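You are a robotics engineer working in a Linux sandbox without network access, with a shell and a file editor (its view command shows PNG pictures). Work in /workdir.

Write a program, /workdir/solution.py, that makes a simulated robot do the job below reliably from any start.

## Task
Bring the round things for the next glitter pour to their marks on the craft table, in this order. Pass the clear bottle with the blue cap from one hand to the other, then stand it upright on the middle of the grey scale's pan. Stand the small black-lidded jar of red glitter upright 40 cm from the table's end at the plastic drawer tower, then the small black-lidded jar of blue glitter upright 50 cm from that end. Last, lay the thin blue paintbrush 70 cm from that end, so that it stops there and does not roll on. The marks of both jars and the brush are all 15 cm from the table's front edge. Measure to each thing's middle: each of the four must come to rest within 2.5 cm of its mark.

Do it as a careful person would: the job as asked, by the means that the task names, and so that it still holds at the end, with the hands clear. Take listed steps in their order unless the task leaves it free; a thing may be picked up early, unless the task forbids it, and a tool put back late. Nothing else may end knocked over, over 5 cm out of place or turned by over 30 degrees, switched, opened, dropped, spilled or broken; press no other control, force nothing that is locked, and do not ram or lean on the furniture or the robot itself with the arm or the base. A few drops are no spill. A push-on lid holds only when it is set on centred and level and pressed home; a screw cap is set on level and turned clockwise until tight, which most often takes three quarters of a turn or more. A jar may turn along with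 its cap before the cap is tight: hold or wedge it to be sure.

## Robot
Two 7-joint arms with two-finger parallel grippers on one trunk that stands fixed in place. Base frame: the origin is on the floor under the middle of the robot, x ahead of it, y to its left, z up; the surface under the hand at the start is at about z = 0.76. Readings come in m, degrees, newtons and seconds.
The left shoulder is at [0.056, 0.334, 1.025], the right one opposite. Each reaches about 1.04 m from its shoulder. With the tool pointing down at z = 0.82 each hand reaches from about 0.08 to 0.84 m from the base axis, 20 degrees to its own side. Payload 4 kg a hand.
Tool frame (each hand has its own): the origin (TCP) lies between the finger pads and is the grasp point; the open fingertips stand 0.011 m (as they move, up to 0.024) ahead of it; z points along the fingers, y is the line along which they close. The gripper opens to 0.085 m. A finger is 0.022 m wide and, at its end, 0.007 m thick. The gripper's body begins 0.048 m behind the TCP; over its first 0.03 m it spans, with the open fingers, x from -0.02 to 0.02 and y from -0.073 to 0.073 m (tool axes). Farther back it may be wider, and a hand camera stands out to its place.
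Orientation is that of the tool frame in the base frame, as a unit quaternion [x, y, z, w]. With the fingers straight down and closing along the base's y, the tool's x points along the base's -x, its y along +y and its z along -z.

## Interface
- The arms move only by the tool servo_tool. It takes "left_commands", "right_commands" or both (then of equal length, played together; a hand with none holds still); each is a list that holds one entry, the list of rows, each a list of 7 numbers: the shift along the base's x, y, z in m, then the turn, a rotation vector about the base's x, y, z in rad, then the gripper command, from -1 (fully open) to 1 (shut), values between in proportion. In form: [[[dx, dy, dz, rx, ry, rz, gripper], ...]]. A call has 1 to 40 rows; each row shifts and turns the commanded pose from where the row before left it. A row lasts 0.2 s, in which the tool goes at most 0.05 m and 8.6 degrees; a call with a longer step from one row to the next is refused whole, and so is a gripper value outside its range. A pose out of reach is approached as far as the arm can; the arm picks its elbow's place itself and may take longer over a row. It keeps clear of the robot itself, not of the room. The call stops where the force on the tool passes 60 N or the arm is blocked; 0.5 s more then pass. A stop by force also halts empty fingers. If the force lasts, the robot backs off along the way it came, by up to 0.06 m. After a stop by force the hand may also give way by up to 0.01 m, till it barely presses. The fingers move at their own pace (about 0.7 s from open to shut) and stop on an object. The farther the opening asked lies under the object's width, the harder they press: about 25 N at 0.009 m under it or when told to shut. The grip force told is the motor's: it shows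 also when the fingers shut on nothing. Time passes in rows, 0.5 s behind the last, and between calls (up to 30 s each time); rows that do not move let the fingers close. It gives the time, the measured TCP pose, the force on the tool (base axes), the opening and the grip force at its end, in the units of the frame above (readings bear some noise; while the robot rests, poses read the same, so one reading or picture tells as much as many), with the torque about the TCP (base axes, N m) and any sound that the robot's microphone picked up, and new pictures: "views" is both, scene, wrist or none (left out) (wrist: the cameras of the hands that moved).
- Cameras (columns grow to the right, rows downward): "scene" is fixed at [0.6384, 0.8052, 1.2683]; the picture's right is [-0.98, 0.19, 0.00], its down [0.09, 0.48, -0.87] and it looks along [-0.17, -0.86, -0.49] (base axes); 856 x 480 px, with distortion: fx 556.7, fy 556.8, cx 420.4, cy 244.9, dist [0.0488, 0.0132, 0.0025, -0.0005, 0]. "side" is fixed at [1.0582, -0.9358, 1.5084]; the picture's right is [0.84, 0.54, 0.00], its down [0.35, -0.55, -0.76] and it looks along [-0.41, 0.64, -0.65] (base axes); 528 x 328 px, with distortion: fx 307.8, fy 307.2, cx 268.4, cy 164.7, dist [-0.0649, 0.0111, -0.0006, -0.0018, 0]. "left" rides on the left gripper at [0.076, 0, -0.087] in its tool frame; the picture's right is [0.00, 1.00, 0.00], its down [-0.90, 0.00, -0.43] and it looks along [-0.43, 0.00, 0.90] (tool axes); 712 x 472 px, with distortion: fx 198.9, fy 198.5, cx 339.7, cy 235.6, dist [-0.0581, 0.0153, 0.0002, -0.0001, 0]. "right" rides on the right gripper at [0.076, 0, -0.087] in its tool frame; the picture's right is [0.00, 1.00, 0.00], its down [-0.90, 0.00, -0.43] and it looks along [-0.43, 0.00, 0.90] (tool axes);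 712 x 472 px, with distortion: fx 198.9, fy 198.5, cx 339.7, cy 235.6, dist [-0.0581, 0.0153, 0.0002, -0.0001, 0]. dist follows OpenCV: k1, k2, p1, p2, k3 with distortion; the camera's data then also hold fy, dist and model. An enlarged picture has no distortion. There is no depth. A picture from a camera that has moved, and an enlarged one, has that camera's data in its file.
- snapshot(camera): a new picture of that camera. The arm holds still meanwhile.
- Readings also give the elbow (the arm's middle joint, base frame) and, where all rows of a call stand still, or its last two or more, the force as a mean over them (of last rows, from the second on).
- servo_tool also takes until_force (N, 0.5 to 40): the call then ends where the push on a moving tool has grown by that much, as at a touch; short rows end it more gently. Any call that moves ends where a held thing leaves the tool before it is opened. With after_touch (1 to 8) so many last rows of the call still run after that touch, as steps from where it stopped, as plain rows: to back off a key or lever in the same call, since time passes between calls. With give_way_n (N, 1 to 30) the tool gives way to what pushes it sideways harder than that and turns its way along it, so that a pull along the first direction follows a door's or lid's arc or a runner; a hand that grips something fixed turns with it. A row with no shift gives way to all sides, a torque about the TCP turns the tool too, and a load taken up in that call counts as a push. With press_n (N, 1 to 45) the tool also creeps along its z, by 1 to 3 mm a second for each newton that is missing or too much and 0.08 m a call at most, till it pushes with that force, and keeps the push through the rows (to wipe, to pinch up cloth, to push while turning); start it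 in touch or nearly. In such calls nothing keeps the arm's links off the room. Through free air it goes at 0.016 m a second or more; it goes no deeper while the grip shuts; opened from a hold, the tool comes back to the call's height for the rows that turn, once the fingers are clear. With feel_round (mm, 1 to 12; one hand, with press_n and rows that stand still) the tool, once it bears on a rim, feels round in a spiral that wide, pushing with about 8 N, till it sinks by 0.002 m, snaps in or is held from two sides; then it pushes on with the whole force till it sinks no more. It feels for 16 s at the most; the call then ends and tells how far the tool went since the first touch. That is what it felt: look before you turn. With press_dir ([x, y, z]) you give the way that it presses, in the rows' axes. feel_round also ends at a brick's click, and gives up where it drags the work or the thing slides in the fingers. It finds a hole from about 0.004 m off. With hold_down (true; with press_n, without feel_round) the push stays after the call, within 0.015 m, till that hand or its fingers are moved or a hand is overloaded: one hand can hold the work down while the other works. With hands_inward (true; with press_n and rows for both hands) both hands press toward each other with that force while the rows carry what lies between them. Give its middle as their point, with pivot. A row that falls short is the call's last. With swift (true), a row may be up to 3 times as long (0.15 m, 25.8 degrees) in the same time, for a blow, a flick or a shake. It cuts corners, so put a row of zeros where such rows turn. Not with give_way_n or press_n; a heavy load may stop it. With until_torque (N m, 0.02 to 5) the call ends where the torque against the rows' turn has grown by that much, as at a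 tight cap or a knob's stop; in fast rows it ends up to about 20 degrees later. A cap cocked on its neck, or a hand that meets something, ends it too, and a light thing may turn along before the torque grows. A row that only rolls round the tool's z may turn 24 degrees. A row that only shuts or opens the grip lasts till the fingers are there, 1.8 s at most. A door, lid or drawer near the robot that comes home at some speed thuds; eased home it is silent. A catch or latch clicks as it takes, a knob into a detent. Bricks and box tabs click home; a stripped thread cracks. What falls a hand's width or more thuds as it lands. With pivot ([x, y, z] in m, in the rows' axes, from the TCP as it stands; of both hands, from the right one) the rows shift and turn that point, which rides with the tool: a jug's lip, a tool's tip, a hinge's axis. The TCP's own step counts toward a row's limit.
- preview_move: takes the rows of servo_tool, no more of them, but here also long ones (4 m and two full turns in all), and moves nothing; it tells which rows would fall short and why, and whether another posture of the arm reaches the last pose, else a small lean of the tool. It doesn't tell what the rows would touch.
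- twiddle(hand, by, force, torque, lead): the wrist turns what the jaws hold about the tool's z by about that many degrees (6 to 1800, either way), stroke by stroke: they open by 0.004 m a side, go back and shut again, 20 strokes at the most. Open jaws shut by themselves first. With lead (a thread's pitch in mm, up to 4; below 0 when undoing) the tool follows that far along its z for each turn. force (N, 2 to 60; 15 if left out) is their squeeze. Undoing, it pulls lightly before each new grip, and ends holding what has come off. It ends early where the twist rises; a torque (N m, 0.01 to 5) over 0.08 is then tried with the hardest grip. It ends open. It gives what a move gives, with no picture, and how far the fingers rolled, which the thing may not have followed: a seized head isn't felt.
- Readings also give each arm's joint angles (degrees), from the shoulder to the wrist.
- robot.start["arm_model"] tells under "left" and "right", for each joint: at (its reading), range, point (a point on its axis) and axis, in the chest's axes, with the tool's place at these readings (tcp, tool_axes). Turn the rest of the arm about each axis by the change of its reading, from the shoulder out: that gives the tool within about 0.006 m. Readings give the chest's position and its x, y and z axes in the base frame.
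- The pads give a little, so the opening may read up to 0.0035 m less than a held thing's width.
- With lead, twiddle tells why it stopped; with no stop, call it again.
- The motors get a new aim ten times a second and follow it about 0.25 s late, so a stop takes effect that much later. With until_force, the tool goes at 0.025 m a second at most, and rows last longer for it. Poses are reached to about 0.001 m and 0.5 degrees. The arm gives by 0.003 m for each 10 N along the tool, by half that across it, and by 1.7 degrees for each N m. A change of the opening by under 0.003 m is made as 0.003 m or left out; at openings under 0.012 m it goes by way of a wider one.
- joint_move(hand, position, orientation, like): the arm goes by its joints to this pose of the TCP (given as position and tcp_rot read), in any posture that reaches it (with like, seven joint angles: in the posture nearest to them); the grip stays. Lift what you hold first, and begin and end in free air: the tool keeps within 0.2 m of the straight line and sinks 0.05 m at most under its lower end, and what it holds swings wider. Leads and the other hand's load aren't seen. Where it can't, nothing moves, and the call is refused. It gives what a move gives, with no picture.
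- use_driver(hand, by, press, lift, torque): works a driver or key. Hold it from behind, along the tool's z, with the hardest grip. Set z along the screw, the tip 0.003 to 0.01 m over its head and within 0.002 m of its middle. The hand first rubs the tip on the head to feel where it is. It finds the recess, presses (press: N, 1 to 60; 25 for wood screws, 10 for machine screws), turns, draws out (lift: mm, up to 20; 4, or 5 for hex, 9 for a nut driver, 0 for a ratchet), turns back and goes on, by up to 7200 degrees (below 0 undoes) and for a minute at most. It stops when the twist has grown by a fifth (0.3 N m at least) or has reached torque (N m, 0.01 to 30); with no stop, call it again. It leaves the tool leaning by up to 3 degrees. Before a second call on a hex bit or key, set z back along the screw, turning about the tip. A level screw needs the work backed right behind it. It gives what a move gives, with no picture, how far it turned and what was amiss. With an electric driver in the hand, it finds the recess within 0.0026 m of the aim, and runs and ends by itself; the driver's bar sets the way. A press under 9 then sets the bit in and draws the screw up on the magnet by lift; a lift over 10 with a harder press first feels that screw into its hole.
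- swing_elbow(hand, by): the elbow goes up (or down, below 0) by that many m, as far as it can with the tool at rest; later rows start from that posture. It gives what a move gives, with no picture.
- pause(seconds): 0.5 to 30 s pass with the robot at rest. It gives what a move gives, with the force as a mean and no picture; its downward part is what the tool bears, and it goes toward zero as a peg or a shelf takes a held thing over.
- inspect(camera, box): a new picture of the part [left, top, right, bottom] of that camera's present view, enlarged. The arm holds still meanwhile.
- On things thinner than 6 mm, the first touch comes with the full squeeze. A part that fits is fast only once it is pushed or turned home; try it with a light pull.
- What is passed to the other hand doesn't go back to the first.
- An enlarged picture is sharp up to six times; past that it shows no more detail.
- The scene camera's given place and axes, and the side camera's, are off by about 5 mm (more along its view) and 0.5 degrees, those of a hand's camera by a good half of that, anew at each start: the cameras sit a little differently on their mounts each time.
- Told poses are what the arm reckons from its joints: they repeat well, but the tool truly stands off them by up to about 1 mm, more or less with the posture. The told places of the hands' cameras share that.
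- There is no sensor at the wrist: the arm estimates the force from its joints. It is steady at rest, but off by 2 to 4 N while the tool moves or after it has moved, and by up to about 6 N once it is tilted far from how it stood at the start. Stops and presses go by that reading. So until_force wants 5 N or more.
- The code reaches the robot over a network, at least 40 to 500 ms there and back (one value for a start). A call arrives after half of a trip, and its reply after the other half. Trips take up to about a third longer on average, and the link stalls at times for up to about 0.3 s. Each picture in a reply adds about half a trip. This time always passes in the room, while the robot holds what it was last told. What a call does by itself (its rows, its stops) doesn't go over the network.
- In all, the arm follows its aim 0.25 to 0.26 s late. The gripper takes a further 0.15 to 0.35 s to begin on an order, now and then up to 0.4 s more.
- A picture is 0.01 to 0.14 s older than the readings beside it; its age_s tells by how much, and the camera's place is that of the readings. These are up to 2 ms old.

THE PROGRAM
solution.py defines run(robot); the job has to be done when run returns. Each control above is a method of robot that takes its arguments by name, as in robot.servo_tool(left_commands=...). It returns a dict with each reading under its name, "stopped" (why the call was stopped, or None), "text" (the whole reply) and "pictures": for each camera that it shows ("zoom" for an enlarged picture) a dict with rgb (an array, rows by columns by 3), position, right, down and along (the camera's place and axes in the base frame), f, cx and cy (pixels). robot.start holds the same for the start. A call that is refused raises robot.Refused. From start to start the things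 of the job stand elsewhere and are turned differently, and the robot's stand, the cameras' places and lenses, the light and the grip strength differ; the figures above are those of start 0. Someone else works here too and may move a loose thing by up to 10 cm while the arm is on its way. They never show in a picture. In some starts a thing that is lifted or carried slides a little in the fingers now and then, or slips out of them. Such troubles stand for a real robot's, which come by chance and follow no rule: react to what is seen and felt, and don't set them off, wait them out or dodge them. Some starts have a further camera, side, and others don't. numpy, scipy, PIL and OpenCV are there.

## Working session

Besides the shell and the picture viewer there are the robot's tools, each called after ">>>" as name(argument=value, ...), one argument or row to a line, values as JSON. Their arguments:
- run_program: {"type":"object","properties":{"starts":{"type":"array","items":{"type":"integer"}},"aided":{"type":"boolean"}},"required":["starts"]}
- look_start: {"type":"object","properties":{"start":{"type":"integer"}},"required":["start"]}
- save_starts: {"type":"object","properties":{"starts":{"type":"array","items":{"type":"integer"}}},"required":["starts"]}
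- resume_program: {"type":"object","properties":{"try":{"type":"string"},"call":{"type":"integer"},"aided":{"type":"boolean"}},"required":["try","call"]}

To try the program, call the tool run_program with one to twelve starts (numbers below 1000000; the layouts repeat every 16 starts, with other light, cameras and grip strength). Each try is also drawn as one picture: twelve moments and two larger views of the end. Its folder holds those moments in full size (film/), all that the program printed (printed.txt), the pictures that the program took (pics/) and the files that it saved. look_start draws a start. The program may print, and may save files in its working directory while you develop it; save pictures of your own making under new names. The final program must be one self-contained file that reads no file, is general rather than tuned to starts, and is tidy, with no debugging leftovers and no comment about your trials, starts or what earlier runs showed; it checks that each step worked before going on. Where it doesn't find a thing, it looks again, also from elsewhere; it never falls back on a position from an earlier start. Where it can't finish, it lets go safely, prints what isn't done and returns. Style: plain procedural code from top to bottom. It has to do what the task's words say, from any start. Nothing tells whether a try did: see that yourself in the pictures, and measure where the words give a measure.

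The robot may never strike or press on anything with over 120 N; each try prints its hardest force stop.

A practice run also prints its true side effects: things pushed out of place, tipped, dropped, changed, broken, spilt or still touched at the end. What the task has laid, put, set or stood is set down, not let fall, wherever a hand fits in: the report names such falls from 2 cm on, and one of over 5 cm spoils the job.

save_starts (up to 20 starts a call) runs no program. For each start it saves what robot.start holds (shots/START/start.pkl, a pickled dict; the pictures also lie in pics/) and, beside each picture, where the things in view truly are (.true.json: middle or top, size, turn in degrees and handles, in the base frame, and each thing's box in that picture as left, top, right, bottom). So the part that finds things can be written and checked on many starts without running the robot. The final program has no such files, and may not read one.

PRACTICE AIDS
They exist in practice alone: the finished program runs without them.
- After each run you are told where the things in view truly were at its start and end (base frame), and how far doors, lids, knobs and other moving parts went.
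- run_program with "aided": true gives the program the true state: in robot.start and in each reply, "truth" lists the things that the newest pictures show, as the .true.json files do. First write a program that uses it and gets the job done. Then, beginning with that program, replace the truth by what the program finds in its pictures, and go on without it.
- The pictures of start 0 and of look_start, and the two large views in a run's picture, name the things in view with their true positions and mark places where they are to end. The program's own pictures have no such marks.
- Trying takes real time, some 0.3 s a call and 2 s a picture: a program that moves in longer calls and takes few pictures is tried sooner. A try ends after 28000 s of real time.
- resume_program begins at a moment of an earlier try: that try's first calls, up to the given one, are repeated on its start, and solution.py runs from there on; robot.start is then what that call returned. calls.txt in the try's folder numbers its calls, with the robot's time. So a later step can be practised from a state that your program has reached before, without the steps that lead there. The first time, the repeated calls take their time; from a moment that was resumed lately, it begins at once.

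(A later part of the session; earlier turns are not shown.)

>>> run_program(
  starts=[1,2,3,4,5,6],
  aided=true,
)

```text
start 1: the program ran to its end; ended at 101 s after 67 calls; force stops 0; side effects: none; picture: runs/004_start1/film.png
truly, at the start (base frame, m): resin bottle middle [0.491, -0.306, 0.834], turned -145.0 degrees; kitchen scale pan top [0.713, 0.32, 0.778], turned -90.0 degrees; red glitter jar middle [0.57, 0.13, 0.784], turned -90.0 degrees; table front strip top [0.44, -0.15, 0.76], turned -90.0 degrees; blue glitter jar middle [0.57, 0.02, 0.784], turned -90.0 degrees; art brush middle [0.42, -0.228, 0.765], turned -90.0 degrees; kitchen scale tare button middle [0.609, 0.265, 0.779], slid to -0.0 (shut 0.0, open 0.002); lid middle [0.57, 0.13, 0.806], turned -90.0 degrees; lid middle [0.52, 0.44, 0.806], turned -90.0 degrees; lid middle [0.491, -0.306, 0.903], turned -145.0 degrees; kitchen scale middle [0.695, 0.32, 0.769], turned -90.0 degrees; silver glitter jar middle [0.52, 0.44, 0.784], turned -90.0 degrees; lid middle [0.57, 0.02, 0.806], turned -90.0 degrees; letter mould left edge middle [0.693, 0.116, 0.765], turned to 0.0 degrees (shut 0.0, open 80.0); mixing cup middle [0.65, 0.5, 0.803], turned -90.0 degrees; lid middle [0.87, 0.22, 0.903], turned -90.0 degrees
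truly, at the end (base frame, m): resin bottle middle [0.713, 0.321, 0.852], turned -90.0 degrees; kitchen scale pan top [0.713, 0.32, 0.778], turned -90.0 degrees; red glitter jar middle [0.461, 0.35, 0.784], turned -90.0 degrees; table front strip top [0.44, -0.15, 0.76], turned -90.0 degrees; blue glitter jar middle [0.461, 0.25, 0.784], turned -90.0 degrees; art brush middle [0.423, -0.281, 0.764], turned -88.0 degrees; lid middle [0.461, 0.25, 0.806], turned -90.0 degrees; lid middle [0.461, 0.35, 0.806], turned -90.0 degrees; lid middle [0.52, 0.44, 0.806], turned -90.0 degrees; resin l letter middle [0.669, -0.024, 0.766], turned -90.0 degrees; letter mould middle [0.695, 0.05, 0.765], turned -90.0 degrees; silver glitter jar middle [0.52, 0.44, 0.784], turned -90.0 degrees; letter mould left edge middle [0.693, 0.116, 0.765], turned to 0.0 degrees (shut 0.0, open 80.0); lid middle [0.713, 0.321, 0.921], turned -90.0 degrees; letter mould right edge middle [0.694, -0.018, 0.765], turned to 0.0 degrees (shut 0.0, open 80.0); kitchen scale tare button middle [0.609, 0.265, 0.779], slid to -0.0 (shut 0.0, open 0.002)
truly, parts that move: kitchen scale tare button slides from 0 (shut) to 2 (open) mm: -0 at the start, -0 to -0 on the way, -0 at the end; letter mould left edge turns from 0 (shut) to 80 (open) degrees: 0 at the start, 0 to 0 on the way, 0 at the end; charm mould right edge turns from 0 (shut) to 80 (open) degrees: -0 at the start, -0 to -0 on the way, -0 at the end; letter mould right edge turns from 0 (shut) to 80 (open) degrees: 0 at the start, 0 to 0 on the way, 0 at the end; charm mould left edge turns from 0 (shut) to 80 (open) degrees: 0 at the start, 0 to 0 on the way, 0 at the end
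0.6, 0.6, 3.7] w 0.0351 t 85.2
right grip 1 0.0 28.1 [1.2, 0.2, 7.8] None t 86.6
  REL grasp art brush True [0.425, -0.28, 0.764] d [ 0.004 -0.052 -0.025] yaw -88.0 tilt 77 w 0.0 ff 28.1 F [1.2, 0.2, 7.8] []
right go [ 0.42  -0.228  0.815] err 0.0035 0.3 None j [8.2, 30.5, -9.7, 118.5, 8.9, 31.6, 66.0] F [0.7, -0.3, 1.5] w 0.0 t 87.7
  REL lift art brush True [0.423, -0.281, 0.764] d [ 0.003 -0.053 -0.047] yaw -88.0 tilt 108 w 0.0 ff 27.7 F [0.7, -0.3, 1.5] []
right go [ 0.43  -0.159  0.812] err 0.0011 0.1 None j [18.0, 33.1, -9.3, 112.0, 8.5, 35.5, 57.4] F [0.3, -0.3, 0.5] w 0.0 t 89.0
  REL  art brush True [0.423, -0.281, 0.764] d [-0.007 -0.123 -0.049] yaw -88.0 tilt 108 w 0.0 ff 27.8 F [0.3, -0.3, 0.5] []
right go [ 0.44  -0.089  0.813] err 0.0009 0.1 None j [26.9, 36.7, -7.7, 103.9, 7.0, 39.8, 51.7] F [0.8, 1.5, 0.5] w 0.0 t 90.1
  REL  art brush True [0.423, -0.281, 0.764] d [-0.017 -0.192 -0.048] yaw -88.0 tilt 108 w 0.0 ff 28.1 F [0.8, 1.5, 0.5] []
right go [ 0.45  -0.02   0.814] err 0.0006 0.5 None j [33.5, 41.1, -7.5, 93.6, 6.6, 45.7, 45.8] F [0.9, 0.2, 1.2] w 0.0 t 91.4
  REL  art brush True [0.423, -0.281, 0.764] d [-0.027 -0.261 -0.05 ] yaw -88.0 tilt 108 w 0.0 ff 28.3 F [0.9, 0.2, 1.2] []
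right go [0.46  0.05  0.815] err 0.0007 0.4 None j [39.5, 46.6, -7.3, 81.1, 6.7, 53.1, 41.6] F [0.3, -0.7, 1.1] w 0.0 t 92.6
  REL  art brush True [0.423, -0.281, 0.764] d [-0.036 -0.331 -0.051] yaw -88.0 tilt 108 w 0.0 ff 27.5 F [0.3, -0.7, 1.1] []
right go [0.459 0.05  0.795] err 0.0004 0.1 None j [39.4, 48.3, -7.2, 82.0, 7.0, 50.3, 41.4] F [-0.9, 0.4, 1.2] w 0.0 t 93.6
right go [0.46 0.05 0.78] err 0.0037 0.2 None j [39.4, 49.3, -7.1, 82.4, 7.2, 48.8, 41.3] F [0.7, -2.2, 6.2] w 0.0 t 95.3
  REL down art brush True [0.423, -0.281, 0.764] d [-0.037 -0.332 -0.019] yaw -88.0 tilt 108 w 0.0 ff 27.7 F [0.7, -2.2, 6.2] []
right grip 0.6470588235294118 0.0148 0.1 [1.4, -0.2, 2.2] None t 97.0
  REL open art brush True [0.423, -0.281, 0.764] d [-0.037 -0.332 -0.02 ] yaw -88.0 tilt 108 w 0.0148 ff 0.1 F [1.4, -0.2, 2.2] []
right grip 0.2941176470588236 0.03 0.0 [1.6, -0.5, 1.2] None t 98.3
  REL open art brush True [0.423, -0.281, 0.764] d [-0.037 -0.332 -0.02 ] yaw -88.0 tilt 108 w 0.03 ff 0.0 F [1.6, -0.5, 1.2] []
right go [0.46  0.05  0.934] err 0.0041 0.1 None j [38.5, 38.6, -9.1, 73.4, 6.1, 68.4, 42.2] F [1.3, 0.1, 1.4] w 0.03 t 100.5
  REL away art brush True [0.423, -0.281, 0.764] d [-0.037 -0.331 -0.166] yaw -88.0 tilt 108 w 0.03 ff 0.0 F [1.3, 0.1, 1.4] []

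start 2: the program ran to its end; ended at 107 s after 67 calls; force stops 0; side effects: none; picture: runs/004_start2/film.png
truly, at the start (base frame, m): resin bottle middle [0.498, 0.033, 0.834], turned -73.0 degrees; kitchen scale pan top [0.713, 0.22, 0.778], turned -90.0 degrees; red glitter jar middle [0.57, 0.03, 0.784], turned -90.0 degrees; table front strip top [0.44, -0.25, 0.76], turned -90.0 degrees; blue glitter jar middle [0.57, -0.08, 0.784], turned -90.0 degrees; art brush middle [0.488, -0.305, 0.765], turned -90.0 degrees; lid middle [0.57, -0.08, 0.806], turned -90.0 degrees; lid middle [0.498, 0.033, 0.903], turned -73.0 degrees; lid middle [0.52, 0.34, 0.806], turned -90.0 degrees; resin l letter middle [0.669, -0.124, 0.766], turned -90.0 degrees; silver glitter jar middle [0.52, 0.34, 0.784], turned -90.0 degrees; charm mould left edge middle [0.695, -0.218, 0.762], turned to 0.0 degrees (shut 0.0, open 80.0); lid middle [0.57, 0.03, 0.806], turned -90.0 degrees; charm mould middle [0.695, -0.28, 0.764], turned -90.0 degrees; letter mould right edge middle [0.694, -0.118, 0.765], turned to 0.0 degrees (shut 0.0, open 80.0); round flag charm middle [0.722, -0.238, 0.765], turned -90.0 degrees
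truly, at the end (base frame, m): resin bottle middle [0.714, 0.219, 0.852], turned -18.0 degrees; kitchen scale pan top [0.713, 0.22, 0.778], turned -90.0 degrees; red glitter jar middle [0.461, 0.25, 0.784], turned -90.0 degrees; table front strip top [0.44, -0.25, 0.76], turned -90.0 degrees; blue glitter jar middle [0.461, 0.149, 0.784], turned -90.0 degrees; art brush middle [0.459, -0.049, 0.765], turned -90.0 degrees; lid middle [0.461, 0.149, 0.806], turned -90.0 degrees; lid middle [0.52, 0.34, 0.806], turned -90.0 degrees; lid middle [0.461, 0.25, 0.806], turned -90.0 degrees; resin l letter middle [0.669, -0.124, 0.766], turned -90.0 degrees; silver glitter jar middle [0.52, 0.34, 0.784], turned -90.0 degrees; letter mould middle [0.695, -0.05, 0.765], turned -90.0 degrees; letter mould left edge middle [0.693, 0.016, 0.765], turned to 0.0 degrees (shut 0.0, open 80.0); letter mould right edge middle [0.694, -0.118, 0.765], turned to 0.0 degrees (shut 0.0, open 80.0); kitchen scale tare button middle [0.609, 0.165, 0.779], slid to -0.0 (shut 0.0, open 0.002); stir stick middle [0.434, 0.482, 0.761], turned -94.0 degrees
truly, parts that move: charm mould left edge turns from 0 (shut) to 80 (open) degrees: 0 at the start, 0 to 0 on the way, 0 at the end; letter mould right edge turns from 0 (shut) to 80 (open) degrees: 0 at the start, 0 to 0 on the way, 0 at the end; kitchen scale tare button slides from 0 (shut) to 2 (open) mm: -0 at the start, -0 to -0 on the way, -0 at the end; letter mould left edge turns from 0 (shut) to 80 (open) degrees: 0 at the start, 0 to 0 on the way, 0 at the end; charm mould right edge turns from 0 (shut) to 80 (open) degrees: -0 at the start, -0 to -0 on the way, -0 at the end
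8 -0.305  0.815] err 0.0008 0.2 None j [-11.5, 36.3, -21.5, 107.6, 20.3, 39.7, 67.9] F [-0.7, 0.7, -1.2] w 0.0085 t 95.0
  REL lift art brush True [0.488, -0.305, 0.795] d [-0.     0.001 -0.02 ] yaw -90.0 tilt 1 w 0.0085 ff 28.7 F [-0.7, 0.7, -1.2] []
right go [ 0.481 -0.242  0.815] err 0.0008 0.2 None j [-2.4, 36.4, -21.0, 107.2, 19.9, 40.0, 59.6] F [0.4, 0.4, 0.2] w 0.0085 t 96.2
  REL  art brush True [0.481, -0.241, 0.795] d [-0.     0.    -0.021] yaw -90.0 tilt 1 w 0.0085 ff 28.6 F [0.4, 0.4, 0.2] []
right go [ 0.474 -0.178  0.815] err 0.0006 0.3 None j [5.8, 37.4, -20.9, 105.1, 19.2, 40.9, 52.5] F [0.3, 1.3, -0.5] w 0.0085 t 97.5
  REL  art brush True [0.474, -0.178, 0.794] d [-0.     0.    -0.021] yaw -90.0 tilt 1 w 0.0085 ff 28.4 F [0.3, 1.3, -0.5] []
right go [ 0.467 -0.114  0.815] err 0.0006 0.1 None j [14.4, 39.0, -20.4, 101.2, 18.8, 43.1, 45.4] F [0.3, 0.3, 0.3] w 0.0085 t 98.7
  REL  art brush True [0.466, -0.114, 0.795] d [-0.001  0.    -0.021] yaw -90.0 tilt 0 w 0.0085 ff 29.6 F [0.3, 0.3, 0.3] []
right go [ 0.46  -0.05   0.815] err 0.0004 0.2 None j [22.4, 41.7, -19.9, 95.3, 18.5, 46.3, 39.4] F [0.6, -0.1, -0.5] w 0.0085 t 99.9
  REL  art brush True [0.46, -0.05, 0.794] d [-0.     0.    -0.021] yaw -90.0 tilt 0 w 0.0085 ff 28.7 F [0.6, -0.1, -0.5] []
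right go [ 0.46  -0.05   0.795] err 0.0009 0.0 None j [22.9, 43.5, -19.2, 96.2, 19.3, 43.6, 38.7] F [0.3, 0.8, 0.6] w 0.0085 t 100.9
right go [ 0.46 -0.05  0.78] err 0.0054 0.0 stopped in row 6 (right hand): the force on the tool changed by as much as was asked; the commanded pose now lies on the row's line, as far along as the tool got j [23.2, 44.5, -18.7, 96.5, 19.7, 42.3, 38.3] F [0.5, 0.2, 0.1] w 0.0085 t 102.9
  REL down art brush True [0.459, -0.049, 0.765] d [-0.001  0.001 -0.02 ] yaw -90.0 tilt 0 w 0.0085 ff 28.8 F [0.5, 0.2, 0.1] []
right grip 0.6470588235294118 0.0152 0.1 [0.8, 0.1, -0.8] None t 104.1
  REL open art brush True [0.459, -0.049, 0.765] d [-0.001  0.001 -0.02 ] yaw -90.0 tilt 0 w 0.0152 ff 0.1 F [0.8, 0.1, -0.8] []
right grip 0.2941176470588236 0.0303 0.1 [0.7, 0.2, -0.6] None t 105.3
  REL open art brush True [0.459, -0.049, 0.765] d [-0.001  0.001 -0.02 ] yaw -90.0 tilt 0 w 0.0303 ff 0.1 F [0.7, 0.2, -0.6] []
right go [ 0.46  -0.05   0.936] err 0.0007 0.1 None j [20.0, 32.1, -23.7, 87.1, 13.9, 63.7, 43.2] F [-0.5, 0.1, -1.4] w 0.0303 t 106.8
  REL away art brush True [0.459, -0.049, 0.765] d [-0.001  0.001 -0.17 ] yaw -90.0 tilt 0 w 0.0303 ff 0.1 F [-0.5, 0.1, -1.4] []

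start 3: the program ran to its end; ended at 112 s after 67 calls; force stops 0; side effects: resin bottle tipped; picture: runs/004_start3/film.png
truly, at the start (base frame, m): resin bottle middle [0.448, -0.201, 0.834], turned -164.0 degrees; kitchen scale pan top [0.813, 0.32, 0.778], turned -90.0 degrees; red glitter jar middle [0.67, 0.13, 0.784], turned -90.0 degrees; table front strip top [0.54, -0.15, 0.76], turned -90.0 degrees; blue glitter jar middle [0.67, 0.02, 0.784], turned -90.0 degrees; art brush middle [0.578, -0.195, 0.765], turned -90.0 degrees; lid middle [0.448, -0.201, 0.903], turned -164.0 degrees; lid middle [0.62, 0.44, 0.806], turned -90.0 degrees; silver glitter jar middle [0.62, 0.44, 0.784], turned -90.0 degrees; lid middle [0.67, 0.13, 0.806], turned -90.0 degrees; kitchen scale tare button middle [0.709, 0.265, 0.779], slid to -0.0 (shut 0.0, open 0.002); lid middle [0.67, 0.02, 0.806], turned -90.0 degrees; stir stick middle [0.534, 0.582, 0.761], turned -94.0 degrees; stir stick middle [0.566, 0.59, 0.761], turned -89.0 degrees; stir stick middle [0.598, 0.582, 0.761], turned -92.0 degrees; mixing cup middle [0.75, 0.5, 0.803], turned -90.0 degrees
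truly, at the end (base frame, m): resin bottle middle [0.432, 0.152, 0.789], turned -137.0 degrees; kitchen scale pan top [0.813, 0.32, 0.778], turned -90.0 degrees; red glitter jar middle [0.561, 0.351, 0.784], turned -90.0 degrees; table front strip top [0.54, -0.15, 0.76], turned -90.0 degrees; blue glitter jar middle [0.561, 0.25, 0.784], turned -90.0 degrees; art brush middle [0.559, 0.05, 0.765], turned -90.0 degrees; lid middle [0.561, 0.25, 0.806], turned -90.0 degrees; lid middle [0.561, 0.351, 0.806], turned -90.0 degrees; resin l letter middle [0.769, -0.024, 0.766], turned -90.0 degrees; lid middle [0.384, 0.202, 0.789], turned -137.0 degrees; letter mould middle [0.795, 0.05, 0.765], turned -90.0 degrees; letter mould left edge middle [0.793, 0.116, 0.765], turned to 0.0 degrees (shut 0.0, open 80.0); letter mould right edge middle [0.794, -0.018, 0.765], turned to 0.0 degrees (shut 0.0, open 80.0); kitchen scale tare button middle [0.709, 0.265, 0.779], slid to -0.0 (shut 0.0, open 0.002); lid middle [0.62, 0.44, 0.806], turned -90.0 degrees; silver glitter jar middle [0.62, 0.44, 0.784], turned -90.0 degrees
truly, parts that move: kitchen scale tare button slides from 0 (shut) to 2 (open) mm: -0 at the start, -0 to -0 on the way, -0 at the end; charm mould right edge turns from 0 (shut) to 80 (open) degrees: -0 at the start, -0 to -0 on the way, -0 at the end; charm mould left edge turns from 0 (shut) to 80 (open) degrees: 0 at the start, 0 to 0 on the way, 0 at the end; letter mould right edge turns from 0 (shut) to 80 (open) degrees: 0 at the start, 0 to 0 on the way, 0 at the end; letter mould left edge turns from 0 (shut) to 80 (open) degrees: 0 at the start, 0 to 0 on the way, 0 at the end
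ff 34.8 F [-0.6, -0.9, 0.7] []
right go [ 0.578 -0.195  0.815] err 0.0005 0.0 None j [9.5, 44.7, -8.5, 85.6, 7.7, 50.0, 69.7] F [0.1, -1.3, 0.5] w 0.0084 t 98.0
  REL lift art brush True [0.578, -0.195, 0.794] d [ 0.    -0.    -0.021] yaw -90.0 tilt 1 w 0.0084 ff 34.3 F [0.1, -1.3, 0.5] []
right go [ 0.573 -0.133  0.815] err 0.0006 0.2 None j [16.8, 46.1, -6.8, 82.3, 6.2, 51.8, 64.7] F [1.1, -0.6, -0.6] w 0.0084 t 99.8
  REL  art brush True [0.573, -0.134, 0.794] d [-0.001  0.    -0.021] yaw -90.0 tilt 1 w 0.0084 ff 34.9 F [1.1, -0.6, -0.6] []
right go [ 0.569 -0.072  0.815] err 0.001 0.1 None j [23.2, 48.5, -6.6, 77.1, 6.2, 54.7, 59.0] F [0.6, -0.6, 0.1] w 0.0084 t 101.2
  REL  art brush True [0.569, -0.073, 0.794] d [ 0.   -0.   -0.02] yaw -90.0 tilt 1 w 0.0084 ff 34.9 F [0.6, -0.6, 0.1] []
right go [ 0.564 -0.011  0.815] err 0.0014 0.4 None j [29.1, 51.8, -6.4, 69.3, 5.9, 59.4, 53.6] F [-0.5, -0.8, 0.9] w 0.0084 t 102.5
  REL  art brush True [0.565, -0.011, 0.795] d [ 0.    -0.001 -0.021] yaw -90.0 tilt 1 w 0.0084 ff 34.9 F [-0.5, -0.8, 0.9] []
right go [0.56  0.05  0.815] err 0.0013 0.4 None j [34.3, 55.4, -6.4, 61.4, 5.7, 63.2, 49.3] F [-0.9, 0.5, 0.7] w 0.0084 t 104.1
  REL  art brush True [0.559, 0.05, 0.795] d [ 0.    -0.001 -0.021] yaw -90.0 tilt 1 w 0.0084 ff 34.1 F [-0.9, 0.5, 0.7] []
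right go [0.559 0.051 0.796] err 0.0011 0.0 None j [34.3, 56.8, -6.4, 62.2, 5.9, 60.9, 49.3] F [-0.2, -0.5, -0.8] w 0.0084 t 105.2
right go [0.56 0.05 0.78] err 0.0052 0.1 stopped in row 6 (right hand): the force on the tool changed by as much as was asked; the commanded pose now lies on the row's line, as far along as the tool got j [34.3, 57.7, -6.3, 62.5, 6.1, 59.9, 49.2] F [0.4, -0.8, 2.1] w 0.0084 t 107.3
  REL down art brush True [0.559, 0.05, 0.765] d [-0.001  0.    -0.02 ] yaw -90.0 tilt 1 w 0.0084 ff 34.5 F [0.4, -0.8, 2.1] []
right grip 0.6470588235294118 0.0152 0.1 [0.5, -1.0, 0.9] None t 108.7
  REL open art brush True [0.559, 0.05, 0.765] d [-0.001  0.    -0.02 ] yaw -90.0 tilt 0 w 0.0152 ff 0.1 F [0.5, -1.0, 0.9] []
right grip 0.2941176470588236 0.03 0.0 [0.4, -0.8, 0.7] None t 110.0
  REL open art brush True [0.559, 0.05, 0.765] d [-0.001  0.    -0.02 ] yaw -90.0 tilt 0 w 0.03 ff 0.0 F [0.4, -0.8, 0.7] []
right go [0.56  0.05  0.936] err 0.0007 0.1 None j [34.2, 49.1, -7.5, 51.5, 5.6, 79.3, 49.8] F [-1.0, 0.6, 0.4] w 0.03 t 111.6
  REL away art brush True [0.559, 0.05, 0.765] d [ 0.    0.   -0.17] yaw -90.0 tilt 0 w 0.03 ff 0.1 F [-1.0, 0.6, 0.4] []

start 4: the program ran to its end; ended at 111 s after 67 calls; force stops 0; side effects: none; picture: runs/004_start4/film.png
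truly, at the start (base frame, m): resin bottle middle [0.406, -0.238, 0.834], turned -59.0 degrees; kitchen scale pan top [0.713, 0.22, 0.778], turned -90.0 degrees; red glitter jar middle [0.57, 0.03, 0.784], turned -90.0 degrees; table front strip top [0.44, -0.25, 0.76], turned -90.0 degrees; blue glitter jar middle [0.57, -0.08, 0.784], turned -90.0 degrees; art brush middle [0.498, -0.312, 0.765], turned -90.0 degrees; lid middle [0.406, -0.238, 0.903], turned -59.0 degrees; lid middle [0.52, 0.34, 0.806], turned -90.0 degrees; kitchen scale tare button middle [0.609, 0.165, 0.779], slid to -0.0 (shut 0.0, open 0.002); silver glitter jar middle [0.52, 0.34, 0.784], turned -90.0 degrees; lid middle [0.57, 0.03, 0.806], turned -90.0 degrees; kitchen scale middle [0.695, 0.22, 0.769], turned -90.0 degrees; mixing cup middle [0.65, 0.4, 0.803], turned -90.0 degrees; lid middle [0.57, -0.08, 0.806], turned -90.0 degrees; stir stick middle [0.498, 0.482, 0.761], turned -92.0 degrees; stir stick middle [0.434, 0.482, 0.761], turned -94.0 degrees
truly, at the end (base frame, m): resin bottle middle [0.712, 0.22, 0.852], turned -3.0 degrees; kitchen scale pan top [0.713, 0.22, 0.778], turned -90.0 degrees; red glitter jar middle [0.46, 0.251, 0.784], turned -90.0 degrees; table front strip top [0.44, -0.25, 0.76], turned -90.0 degrees; blue glitter jar middle [0.46, 0.15, 0.784], turned -90.0 degrees; art brush middle [0.46, -0.05, 0.765], turned -90.0 degrees; lid middle [0.46, 0.15, 0.806], turned -90.0 degrees; lid middle [0.52, 0.34, 0.806], turned -90.0 degrees; lid middle [0.46, 0.251, 0.806], turned -90.0 degrees; resin l letter middle [0.669, -0.124, 0.766], turned -90.0 degrees; silver glitter jar middle [0.52, 0.34, 0.784], turned -90.0 degrees; letter mould middle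 [0.695, -0.05, 0.765], turned -90.0 degrees; letter mould left edge middle [0.693, 0.016, 0.765], turned to 0.0 degrees (shut 0.0, open 80.0); letter mould right edge middle [0.694, -0.118, 0.765], turned to 0.0 degrees (shut 0.0, open 80.0); kitchen scale tare button middle [0.609, 0.165, 0.779], slid to -0.0 (shut 0.0, open 0.002); stir stick middle [0.434, 0.482, 0.761], turned -94.0 degrees
truly, parts that move: kitchen scale tare button slides from 0 (shut) to 2 (open) mm: -0 at the start, -0 to -0 on the way, -0 at the end; charm mould left edge turns from 0 (shut) to 80 (open) degrees: 0 at the start, 0 to 0 on the way, 0 at the end; letter mould right edge turns from 0 (shut) to 80 (open) degrees: 0 at the start, 0 to 0 on the way, 0 at the end; letter mould left edge turns from 0 (shut) to 80 (open) degrees: 0 at the start, 0 to 0 on the way, 0 at the end; charm mould right edge turns from 0 (shut) to 80 (open) degrees: -0 at the start, -0 to -0 on the way, -0 at the end
go [ 0.498 -0.312  0.815] err 0.0013 0.0 None j [-18.1, 39.2, -30.4, 105.1, 27.8, 43.3, 62.6] F [0.6, -0.8, 0.5] w 0.0084 t 98.6
  REL lift art brush True [0.498, -0.312, 0.795] d [-0.     0.    -0.021] yaw -90.0 tilt 1 w 0.0084 ff 28.7 F [0.6, -0.8, 0.5] []
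right go [ 0.489 -0.247  0.816] err 0.0006 0.3 None j [-9.3, 38.9, -29.9, 105.8, 27.1, 42.5, 54.5] F [0.0, 0.8, 0.1] w 0.0084 t 100.0
  REL  art brush True [0.488, -0.247, 0.794] d [-0.001 -0.    -0.021] yaw -90.0 tilt 1 w 0.0084 ff 28.4 F [0.0, 0.8, 0.1] []
right go [ 0.479 -0.181  0.816] err 0.0004 0.2 None j [0.2, 39.6, -29.0, 103.9, 26.6, 43.5, 46.5] F [0.7, 0.5, 0.7] w 0.0084 t 101.2
  REL  art brush True [0.479, -0.181, 0.794] d [-0.    -0.    -0.021] yaw -90.0 tilt 1 w 0.0084 ff 29.0 F [0.7, 0.5, 0.7] []
right go [ 0.47  -0.116  0.815] err 0.0012 0.7 None j [9.3, 40.7, -28.3, 100.8, 26.4, 44.9, 39.6] F [-0.9, 0.7, 2.7] w 0.0084 t 102.5
  REL  art brush True [0.47, -0.116, 0.795] d [ 0.    -0.001 -0.021] yaw -90.0 tilt 1 w 0.0084 ff 29.0 F [-0.9, 0.7, 2.7] []
right go [ 0.46  -0.05   0.815] err 0.0016 0.3 None j [17.5, 43.4, -27.7, 95.3, 25.3, 47.8, 33.7] F [1.1, 1.1, -0.3] w 0.0084 t 103.8
  REL  art brush True [0.459, -0.051, 0.792] d [-0.    -0.    -0.022] yaw -90.0 tilt 0 w 0.0084 ff 28.7 F [1.1, 1.1, -0.3] []
right go [ 0.459 -0.051  0.794] err 0.0011 0.1 None j [18.2, 45.2, -26.7, 96.1, 26.4, 45.1, 32.9] F [0.5, -0.1, 0.8] w 0.0084 t 104.9
right go [ 0.459 -0.05   0.779] err 0.0071 0.0 stopped in row 6 (right hand): the force on the tool changed by as much as was asked; the commanded pose now lies on the row's line, as far along as the tool got j [17.8, 46.2, -27.3, 96.3, 27.9, 44.5, 31.6] F [0.8, 0.9, 1.0] w 0.0084 t 106.8
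  REL down art brush True [0.46, -0.051, 0.765] d [ 0.    -0.001 -0.021] yaw -90.0 tilt 1 w 0.0084 ff 28.3 F [0.8, 0.9, 1.0] []
right grip 0.6470588235294118 0.0152 0.1 [0.6, 1.1, 0.1] None t 108.4
  REL open art brush True [0.46, -0.05, 0.765] d [ 0.     0.    -0.021] yaw -90.0 tilt 0 w 0.0152 ff 0.1 F [0.6, 1.1, 0.1] []
right grip 0.2941176470588236 0.0304 0.1 [0.7, 1.2, 0.1] None t 109.7
  REL open art brush True [0.46, -0.05, 0.765] d [ 0.     0.    -0.021] yaw -90.0 tilt 0 w 0.0304 ff 0.1 F [0.7, 1.2, 0.1] []
right go [ 0.46  -0.05   0.936] err 0.0009 0.1 None j [14.2, 34.0, -33.6, 86.8, 19.7, 65.2, 38.3] F [-0.1, 1.1, 0.7] w 0.0304 t 111.3
  REL away art brush True [0.46, -0.05, 0.765] d [ 0.001  0.    -0.172] yaw -90.0 tilt 0 w 0.0304 ff 0.1 F [-0.1, 1.1, 0.7] []

start 5: the program ran to its end; ended at 104 s after 67 calls; force stops 0; side effects: none; picture: runs/004_start5/film.png
truly, at the start (base frame, m): resin bottle middle [0.563, -0.239, 0.834], turned -75.0 degrees; kitchen scale pan top [0.713, 0.27, 0.778], turned -90.0 degrees; red glitter jar middle [0.57, 0.08, 0.784], turned -90.0 degrees; table front strip top [0.44, -0.2, 0.76], turned -90.0 degrees; blue glitter jar middle [0.57, -0.03, 0.784], turned -90.0 degrees; art brush middle [0.484, -0.275, 0.765], turned -90.0 degrees; lid middle [0.563, -0.239, 0.903], turned -75.0 degrees; lid middle [0.52, 0.39, 0.806], turned -90.0 degrees; silver glitter jar middle [0.52, 0.39, 0.784], turned -90.0 degrees; kitchen scale tare button middle [0.609, 0.215, 0.779], slid to -0.0 (shut 0.0, open 0.002); lid middle [0.57, 0.08, 0.806], turned -90.0 degrees; lid middle [0.57, -0.03, 0.806], turned -90.0 degrees; kitchen scale middle [0.695, 0.27, 0.769], turned -90.0 degrees; mixing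 cup middle [0.65, 0.45, 0.803], turned -90.0 degrees; stir stick middle [0.498, 0.532, 0.761], turned -92.0 degrees; stir stick middle [0.434, 0.532, 0.761], turned -94.0 degrees
truly, at the end (base frame, m): resin bottle middle [0.713, 0.271, 0.852], turned -19.0 degrees; kitchen scale pan top [0.713, 0.27, 0.778], turned -90.0 degrees; red glitter jar middle [0.461, 0.3, 0.784], turned -90.0 degrees; table front strip top [0.44, -0.2, 0.76], turned -90.0 degrees; blue glitter jar middle [0.46, 0.2, 0.784], turned -90.0 degrees; art brush middle [0.46, -0.001, 0.765], turned -90.0 degrees; lid middle [0.46, 0.2, 0.806], turned -90.0 degrees; lid middle [0.461, 0.3, 0.806], turned -90.0 degrees; lid middle [0.52, 0.39, 0.806], turned -90.0 degrees; resin l letter middle [0.669, -0.074, 0.766], turned -90.0 degrees; silver glitter jar middle [0.52, 0.39, 0.784], turned -90.0 degrees; letter mould middle [0.695, 0.0, 0.765], turned -90.0 degrees; letter mould left edge middle [0.693, 0.066, 0.765], turned to 0.0 degrees (shut 0.0, open 80.0); letter mould right edge middle [0.694, -0.068, 0.765], turned to 0.0 degrees (shut 0.0, open 80.0); lid middle [0.713, 0.271, 0.921], turned -19.0 degrees; kitchen scale tare button middle [0.609, 0.215, 0.779], slid to -0.0 (shut 0.0, open 0.002)
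truly, parts that move: kitchen scale tare button slides from 0 (shut) to 2 (open) mm: -0 at the start, -0 to -0 on the way, -0 at the end; charm mould left edge turns from 0 (shut) to 80 (open) degrees: 0 at the start, 0 to 0 on the way, 0 at the end; charm mould right edge turns from 0 (shut) to 80 (open) degrees: -0 at the start, -0 to -0 on the way, -0 at the end; letter mould right edge turns from 0 (shut) to 80 (open) degrees: 0 at the start, 0 to 0 on the way, 0 at the end; letter mould left edge turns from 0 (shut) to 80 (open) degrees: 0 at the start, 0 to 0 on the way, 0 at the end
0.484 -0.275  0.815] err 0.0009 0.1 None j [-2.4, 34.9, -13.9, 108.2, 13.0, 38.2, 70.8] F [-1.4, 0.0, -1.5] w 0.0084 t 92.5
  REL lift art brush True [0.484, -0.276, 0.794] d [-0.    -0.001 -0.022] yaw -90.0 tilt 1 w 0.0084 ff 31.8 F [-1.4, 0.0, -1.5] []
right go [ 0.478 -0.206  0.816] err 0.0012 0.1 None j [7.3, 35.8, -13.4, 106.5, 12.9, 39.0, 61.9] F [0.1, 0.0, 0.6] w 0.0084 t 93.8
  REL  art brush True [0.478, -0.207, 0.793] d [-0.    -0.001 -0.021] yaw -90.0 tilt 1 w 0.0084 ff 31.9 F [0.1, 0.0, 0.6] []
right go [ 0.472 -0.138  0.815] err 0.001 0.3 None j [15.7, 37.4, -13.5, 102.7, 12.2, 41.2, 54.5] F [-1.4, -0.5, 0.2] w 0.0084 t 94.9
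  REL  art brush True [0.472, -0.139, 0.794] d [ 0.    -0.001 -0.021] yaw -90.0 tilt 2 w 0.0084 ff 32.3 F [-1.4, -0.5, 0.2] []
right go [ 0.466 -0.069  0.815] err 0.0007 0.4 None j [24.3, 40.1, -13.0, 96.7, 11.9, 44.5, 46.9] F [-1.3, 0.8, -0.3] w 0.0084 t 96.2
  REL  art brush True [0.466, -0.068, 0.794] d [-0.     0.    -0.021] yaw -90.0 tilt 2 w 0.0084 ff 31.9 F [-1.3, 0.8, -0.3] []
right go [0.46  0.    0.815] err 0.0007 0.2 None j [32.6, 43.4, -11.3, 88.9, 10.4, 48.8, 42.5] F [-1.1, 0.1, -0.8] w 0.0084 t 97.3
  REL  art brush True [0.461, 0.0, 0.794] d [ 0.001  0.    -0.022] yaw -90.0 tilt 2 w 0.0084 ff 31.7 F [-1.1, 0.1, -0.8] []
right go [ 0.46  -0.     0.796] err 0.001 0.2 None j [32.7, 45.2, -11.1, 89.9, 10.9, 46.0, 42.2] F [-0.7, -1.6, -0.4] w 0.0084 t 98.3
right go [ 0.46  -0.001  0.78 ] err 0.0063 0.2 stopped in row 6 (right hand): the force on the tool changed by as much as was asked; the commanded pose now lies on the row's line, as far along as the tool got j [32.8, 46.2, -10.9, 89.9, 11.1, 45.0, 41.9] F [-1.1, -1.0, 0.6] w 0.0084 t 100.2
  REL down art brush True [0.461, 0.0, 0.765] d [ 0.    -0.    -0.021] yaw -90.0 tilt 2 w 0.0084 ff 31.2 F [-1.1, -1.0, 0.6] []
right grip 0.6470588235294118 0.0152 0.1 [0.0, -0.6, 0.0] None t 101.4
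  REL open art brush True [0.46, -0.001, 0.765] d [ 0.    -0.001 -0.021] yaw -90.0 tilt 0 w 0.0152 ff 0.1 F [0.0, -0.6, 0.0] []
right grip 0.2941176470588236 0.0304 0.1 [0.0, -0.5, 0.0] None t 102.6
  REL open art brush True [0.46, -0.001, 0.765] d [ 0.    -0.001 -0.021] yaw -90.0 tilt 0 w 0.0304 ff 0.1 F [0.0, -0.5, 0.0] []
right go [ 0.46  -0.     0.936] err 0.0007 0.2 None j [31.0, 34.4, -13.9, 80.7, 8.5, 65.9, 44.2] F [0.2, 0.4, 0.1] w 0.0304 t 104.0
  REL away art brush True [0.46, -0.001, 0.765] d [ 0.    -0.    -0.171] yaw -90.0 tilt 0 w 0.0304 ff 0.1 F [0.2, 0.4, 0.1] []

start 6: the program ran to its end; ended at 113 s after 67 calls; force stops 0; side effects: none; picture: runs/004_start6/film.png
truly, at the start (base frame, m): resin bottle middle [0.604, -0.124, 0.834], turned -32.0 degrees; kitchen scale pan top [0.813, 0.27, 0.778], turned -90.0 degrees; red glitter jar middle [0.67, 0.08, 0.784], turned -90.0 degrees; table front strip top [0.54, -0.2, 0.76], turned -90.0 degrees; blue glitter jar middle [0.67, -0.03, 0.784], turned -90.0 degrees; art brush middle [0.544, -0.244, 0.765], turned -90.0 degrees; lid middle [0.604, -0.124, 0.903], turned -32.0 degrees; lid middle [0.62, 0.39, 0.806], turned -90.0 degrees; silver glitter jar middle [0.62, 0.39, 0.784], turned -90.0 degrees; lid middle [0.67, 0.08, 0.806], turned -90.0 degrees; kitchen scale tare button middle [0.709, 0.215, 0.779], slid to -0.0 (shut 0.0, open 0.002); stir stick middle [0.534, 0.532, 0.761], turned -94.0 degrees; lid middle [0.67, -0.03, 0.806], turned -90.0 degrees; kitchen scale middle [0.795, 0.27, 0.769], turned -90.0 degrees; stir stick middle [0.566, 0.54, 0.761], turned -89.0 degrees; mixing cup middle [0.75, 0.45, 0.803], turned -90.0 degrees
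truly, at the end (base frame, m): resin bottle middle [0.814, 0.27, 0.852], turned 23.0 degrees; kitchen scale pan top [0.813, 0.27, 0.778], turned -90.0 degrees; red glitter jar middle [0.56, 0.301, 0.784], turned -90.0 degrees; table front strip top [0.54, -0.2, 0.76], turned -90.0 degrees; blue glitter jar middle [0.561, 0.201, 0.784], turned -90.0 degrees; art brush middle [0.473, -0.238, 0.764], turned -106.0 degrees; lid middle [0.561, 0.201, 0.806], turned -90.0 degrees; lid middle [0.56, 0.301, 0.806], turned -90.0 degrees; resin l letter middle [0.769, -0.074, 0.766], turned -90.0 degrees; letter mould middle [0.795, 0.0, 0.765], turned -90.0 degrees; letter mould left edge middle [0.793, 0.066, 0.765], turned to 0.0 degrees (shut 0.0, open 80.0); letter mould right edge middle [0.794, -0.068, 0.765], turned to 0.0 degrees (shut 0.0, open 80.0); lid middle [0.62, 0.39, 0.806], turned -90.0 degrees; kitchen scale tare button middle [0.709, 0.215, 0.779], slid to -0.0 (shut 0.0, open 0.002); silver glitter jar middle [0.62, 0.39, 0.784], turned -90.0 degrees; charm mould left edge middle [0.795, -0.168, 0.762], turned to 0.0 degrees (shut 0.0, open 80.0)
truly, parts that move: kitchen scale tare button slides from 0 (shut) to 2 (open) mm: -0 at the start, -0 to -0 on the way, -0 at the end; letter mould right edge turns from 0 (shut) to 80 (open) degrees: 0 at the start, 0 to 0 on the way, 0 at the end; charm mould left edge turns from 0 (shut) to 80 (open) degrees: 0 at the start, 0 to 0 on the way, 0 at the end; letter mould left edge turns from 0 (shut) to 80 (open) degrees: 0 at the start, 0 to 0 on the way, 0 at the end; timer dial turns from 0 (shut) to 355 (open) degrees: 0 at the start, 0 to 0 on the way, 0 at the end; charm mould right edge turns from 0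 (shut) to 80 (open) degrees: -0 at the start, -0 to -0 on the way, -0 at the end
, 0.4] []
right go [ 0.544 -0.244  0.815] err 0.0009 0.1 None j [0.6, 41.1, -14.8, 94.8, 13.8, 45.8, 68.1] F [1.0, 2.0, -1.6] w 0.0 t 99.8
  REL lift art brush True [0.473, -0.238, 0.764] d [-0.071  0.007 -0.051] yaw -106.0 tilt 54 w 0.0 ff 19.9 F [1.0, 2.0, -1.6] []
right go [ 0.548 -0.184  0.815] err 0.0005 0.2 None j [8.0, 42.9, -14.5, 90.9, 13.6, 48.0, 61.8] F [-0.6, 1.0, -0.4] w 0.0 t 101.2
  REL  art brush True [0.473, -0.238, 0.764] d [-0.075 -0.055 -0.051] yaw -106.0 tilt 54 w 0.0 ff 19.7 F [-0.6, 1.0, -0.4] []
right go [ 0.552 -0.122  0.815] err 0.0008 0.3 None j [14.7, 45.5, -14.2, 85.1, 13.4, 51.2, 56.5] F [-0.1, -0.6, -0.1] w 0.0 t 102.5
  REL  art brush True [0.473, -0.238, 0.764] d [-0.08  -0.116 -0.051] yaw -106.0 tilt 54 w 0.0 ff 19.7 F [-0.1, -0.6, -0.1] []
right go [ 0.556 -0.061  0.815] err 0.001 0.7 None j [20.3, 48.3, -14.4, 78.9, 13.0, 54.0, 52.6] F [-0.5, -1.7, 0.1] w 0.0 t 104.0
  REL  art brush True [0.473, -0.238, 0.764] d [-0.082 -0.176 -0.051] yaw -106.0 tilt 54 w 0.0 ff 19.7 F [-0.5, -1.7, 0.1] []
right go [0.56  0.    0.815] err 0.0011 0.2 None j [26.7, 52.7, -13.8, 68.6, 12.8, 60.2, 48.5] F [-1.1, -0.2, -0.7] w 0.0 t 105.3
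  REL  art brush True [0.473, -0.238, 0.764] d [-0.088 -0.238 -0.052] yaw -106.0 tilt 54 w 0.0 ff 19.7 F [-1.1, -0.2, -0.7] []
right go [ 0.561 -0.     0.796] err 0.0006 0.0 None j [26.7, 54.3, -13.6, 69.6, 13.2, 57.7, 48.3] F [-0.4, 1.8, 0.1] w 0.0 t 106.4
right go [0.561 0.    0.78 ] err 0.0035 0.0 stopped in row 6 (right hand): the force on the tool changed by as much as was asked; the commanded pose now lies on the row's line, as far along as the tool got j [26.7, 55.1, -13.5, 70.1, 13.4, 56.4, 48.1] F [0.5, 0.7, 1.0] w 0.0 t 108.7
  REL down art brush True [0.473, -0.238, 0.764] d [-0.087 -0.238 -0.02 ] yaw -106.0 tilt 54 w 0.0 ff 19.9 F [0.5, 0.7, 1.0] []
right grip 0.6470588235294118 0.0149 0.1 [0.4, 0.9, 0.1] None t 110.0
  REL open art brush True [0.473, -0.238, 0.764] d [-0.088 -0.238 -0.02 ] yaw -106.0 tilt 54 w 0.0149 ff 0.1 F [0.4, 0.9, 0.1] []
right grip 0.2941176470588236 0.03 0.0 [-0.1, 0.6, 0.5] None t 111.3
  REL open art brush True [0.473, -0.238, 0.764] d [-0.087 -0.238 -0.02 ] yaw -106.0 tilt 54 w 0.03 ff 0.0 F [-0.1, 0.6, 0.5] []
right go [0.56  0.    0.934] err 0.0007 0.2 None j [26.3, 45.6, -15.4, 60.1, 11.2, 75.5, 49.8] F [-1.8, 0.1, -0.8] w 0.03 t 112.8
  REL away art brush True [0.473, -0.238, 0.764] d [-0.087 -0.237 -0.17 ] yaw -106.0 tilt 54 w 0.03 ff 0.0 F [-1.8, 0.1, -0.8] []
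```

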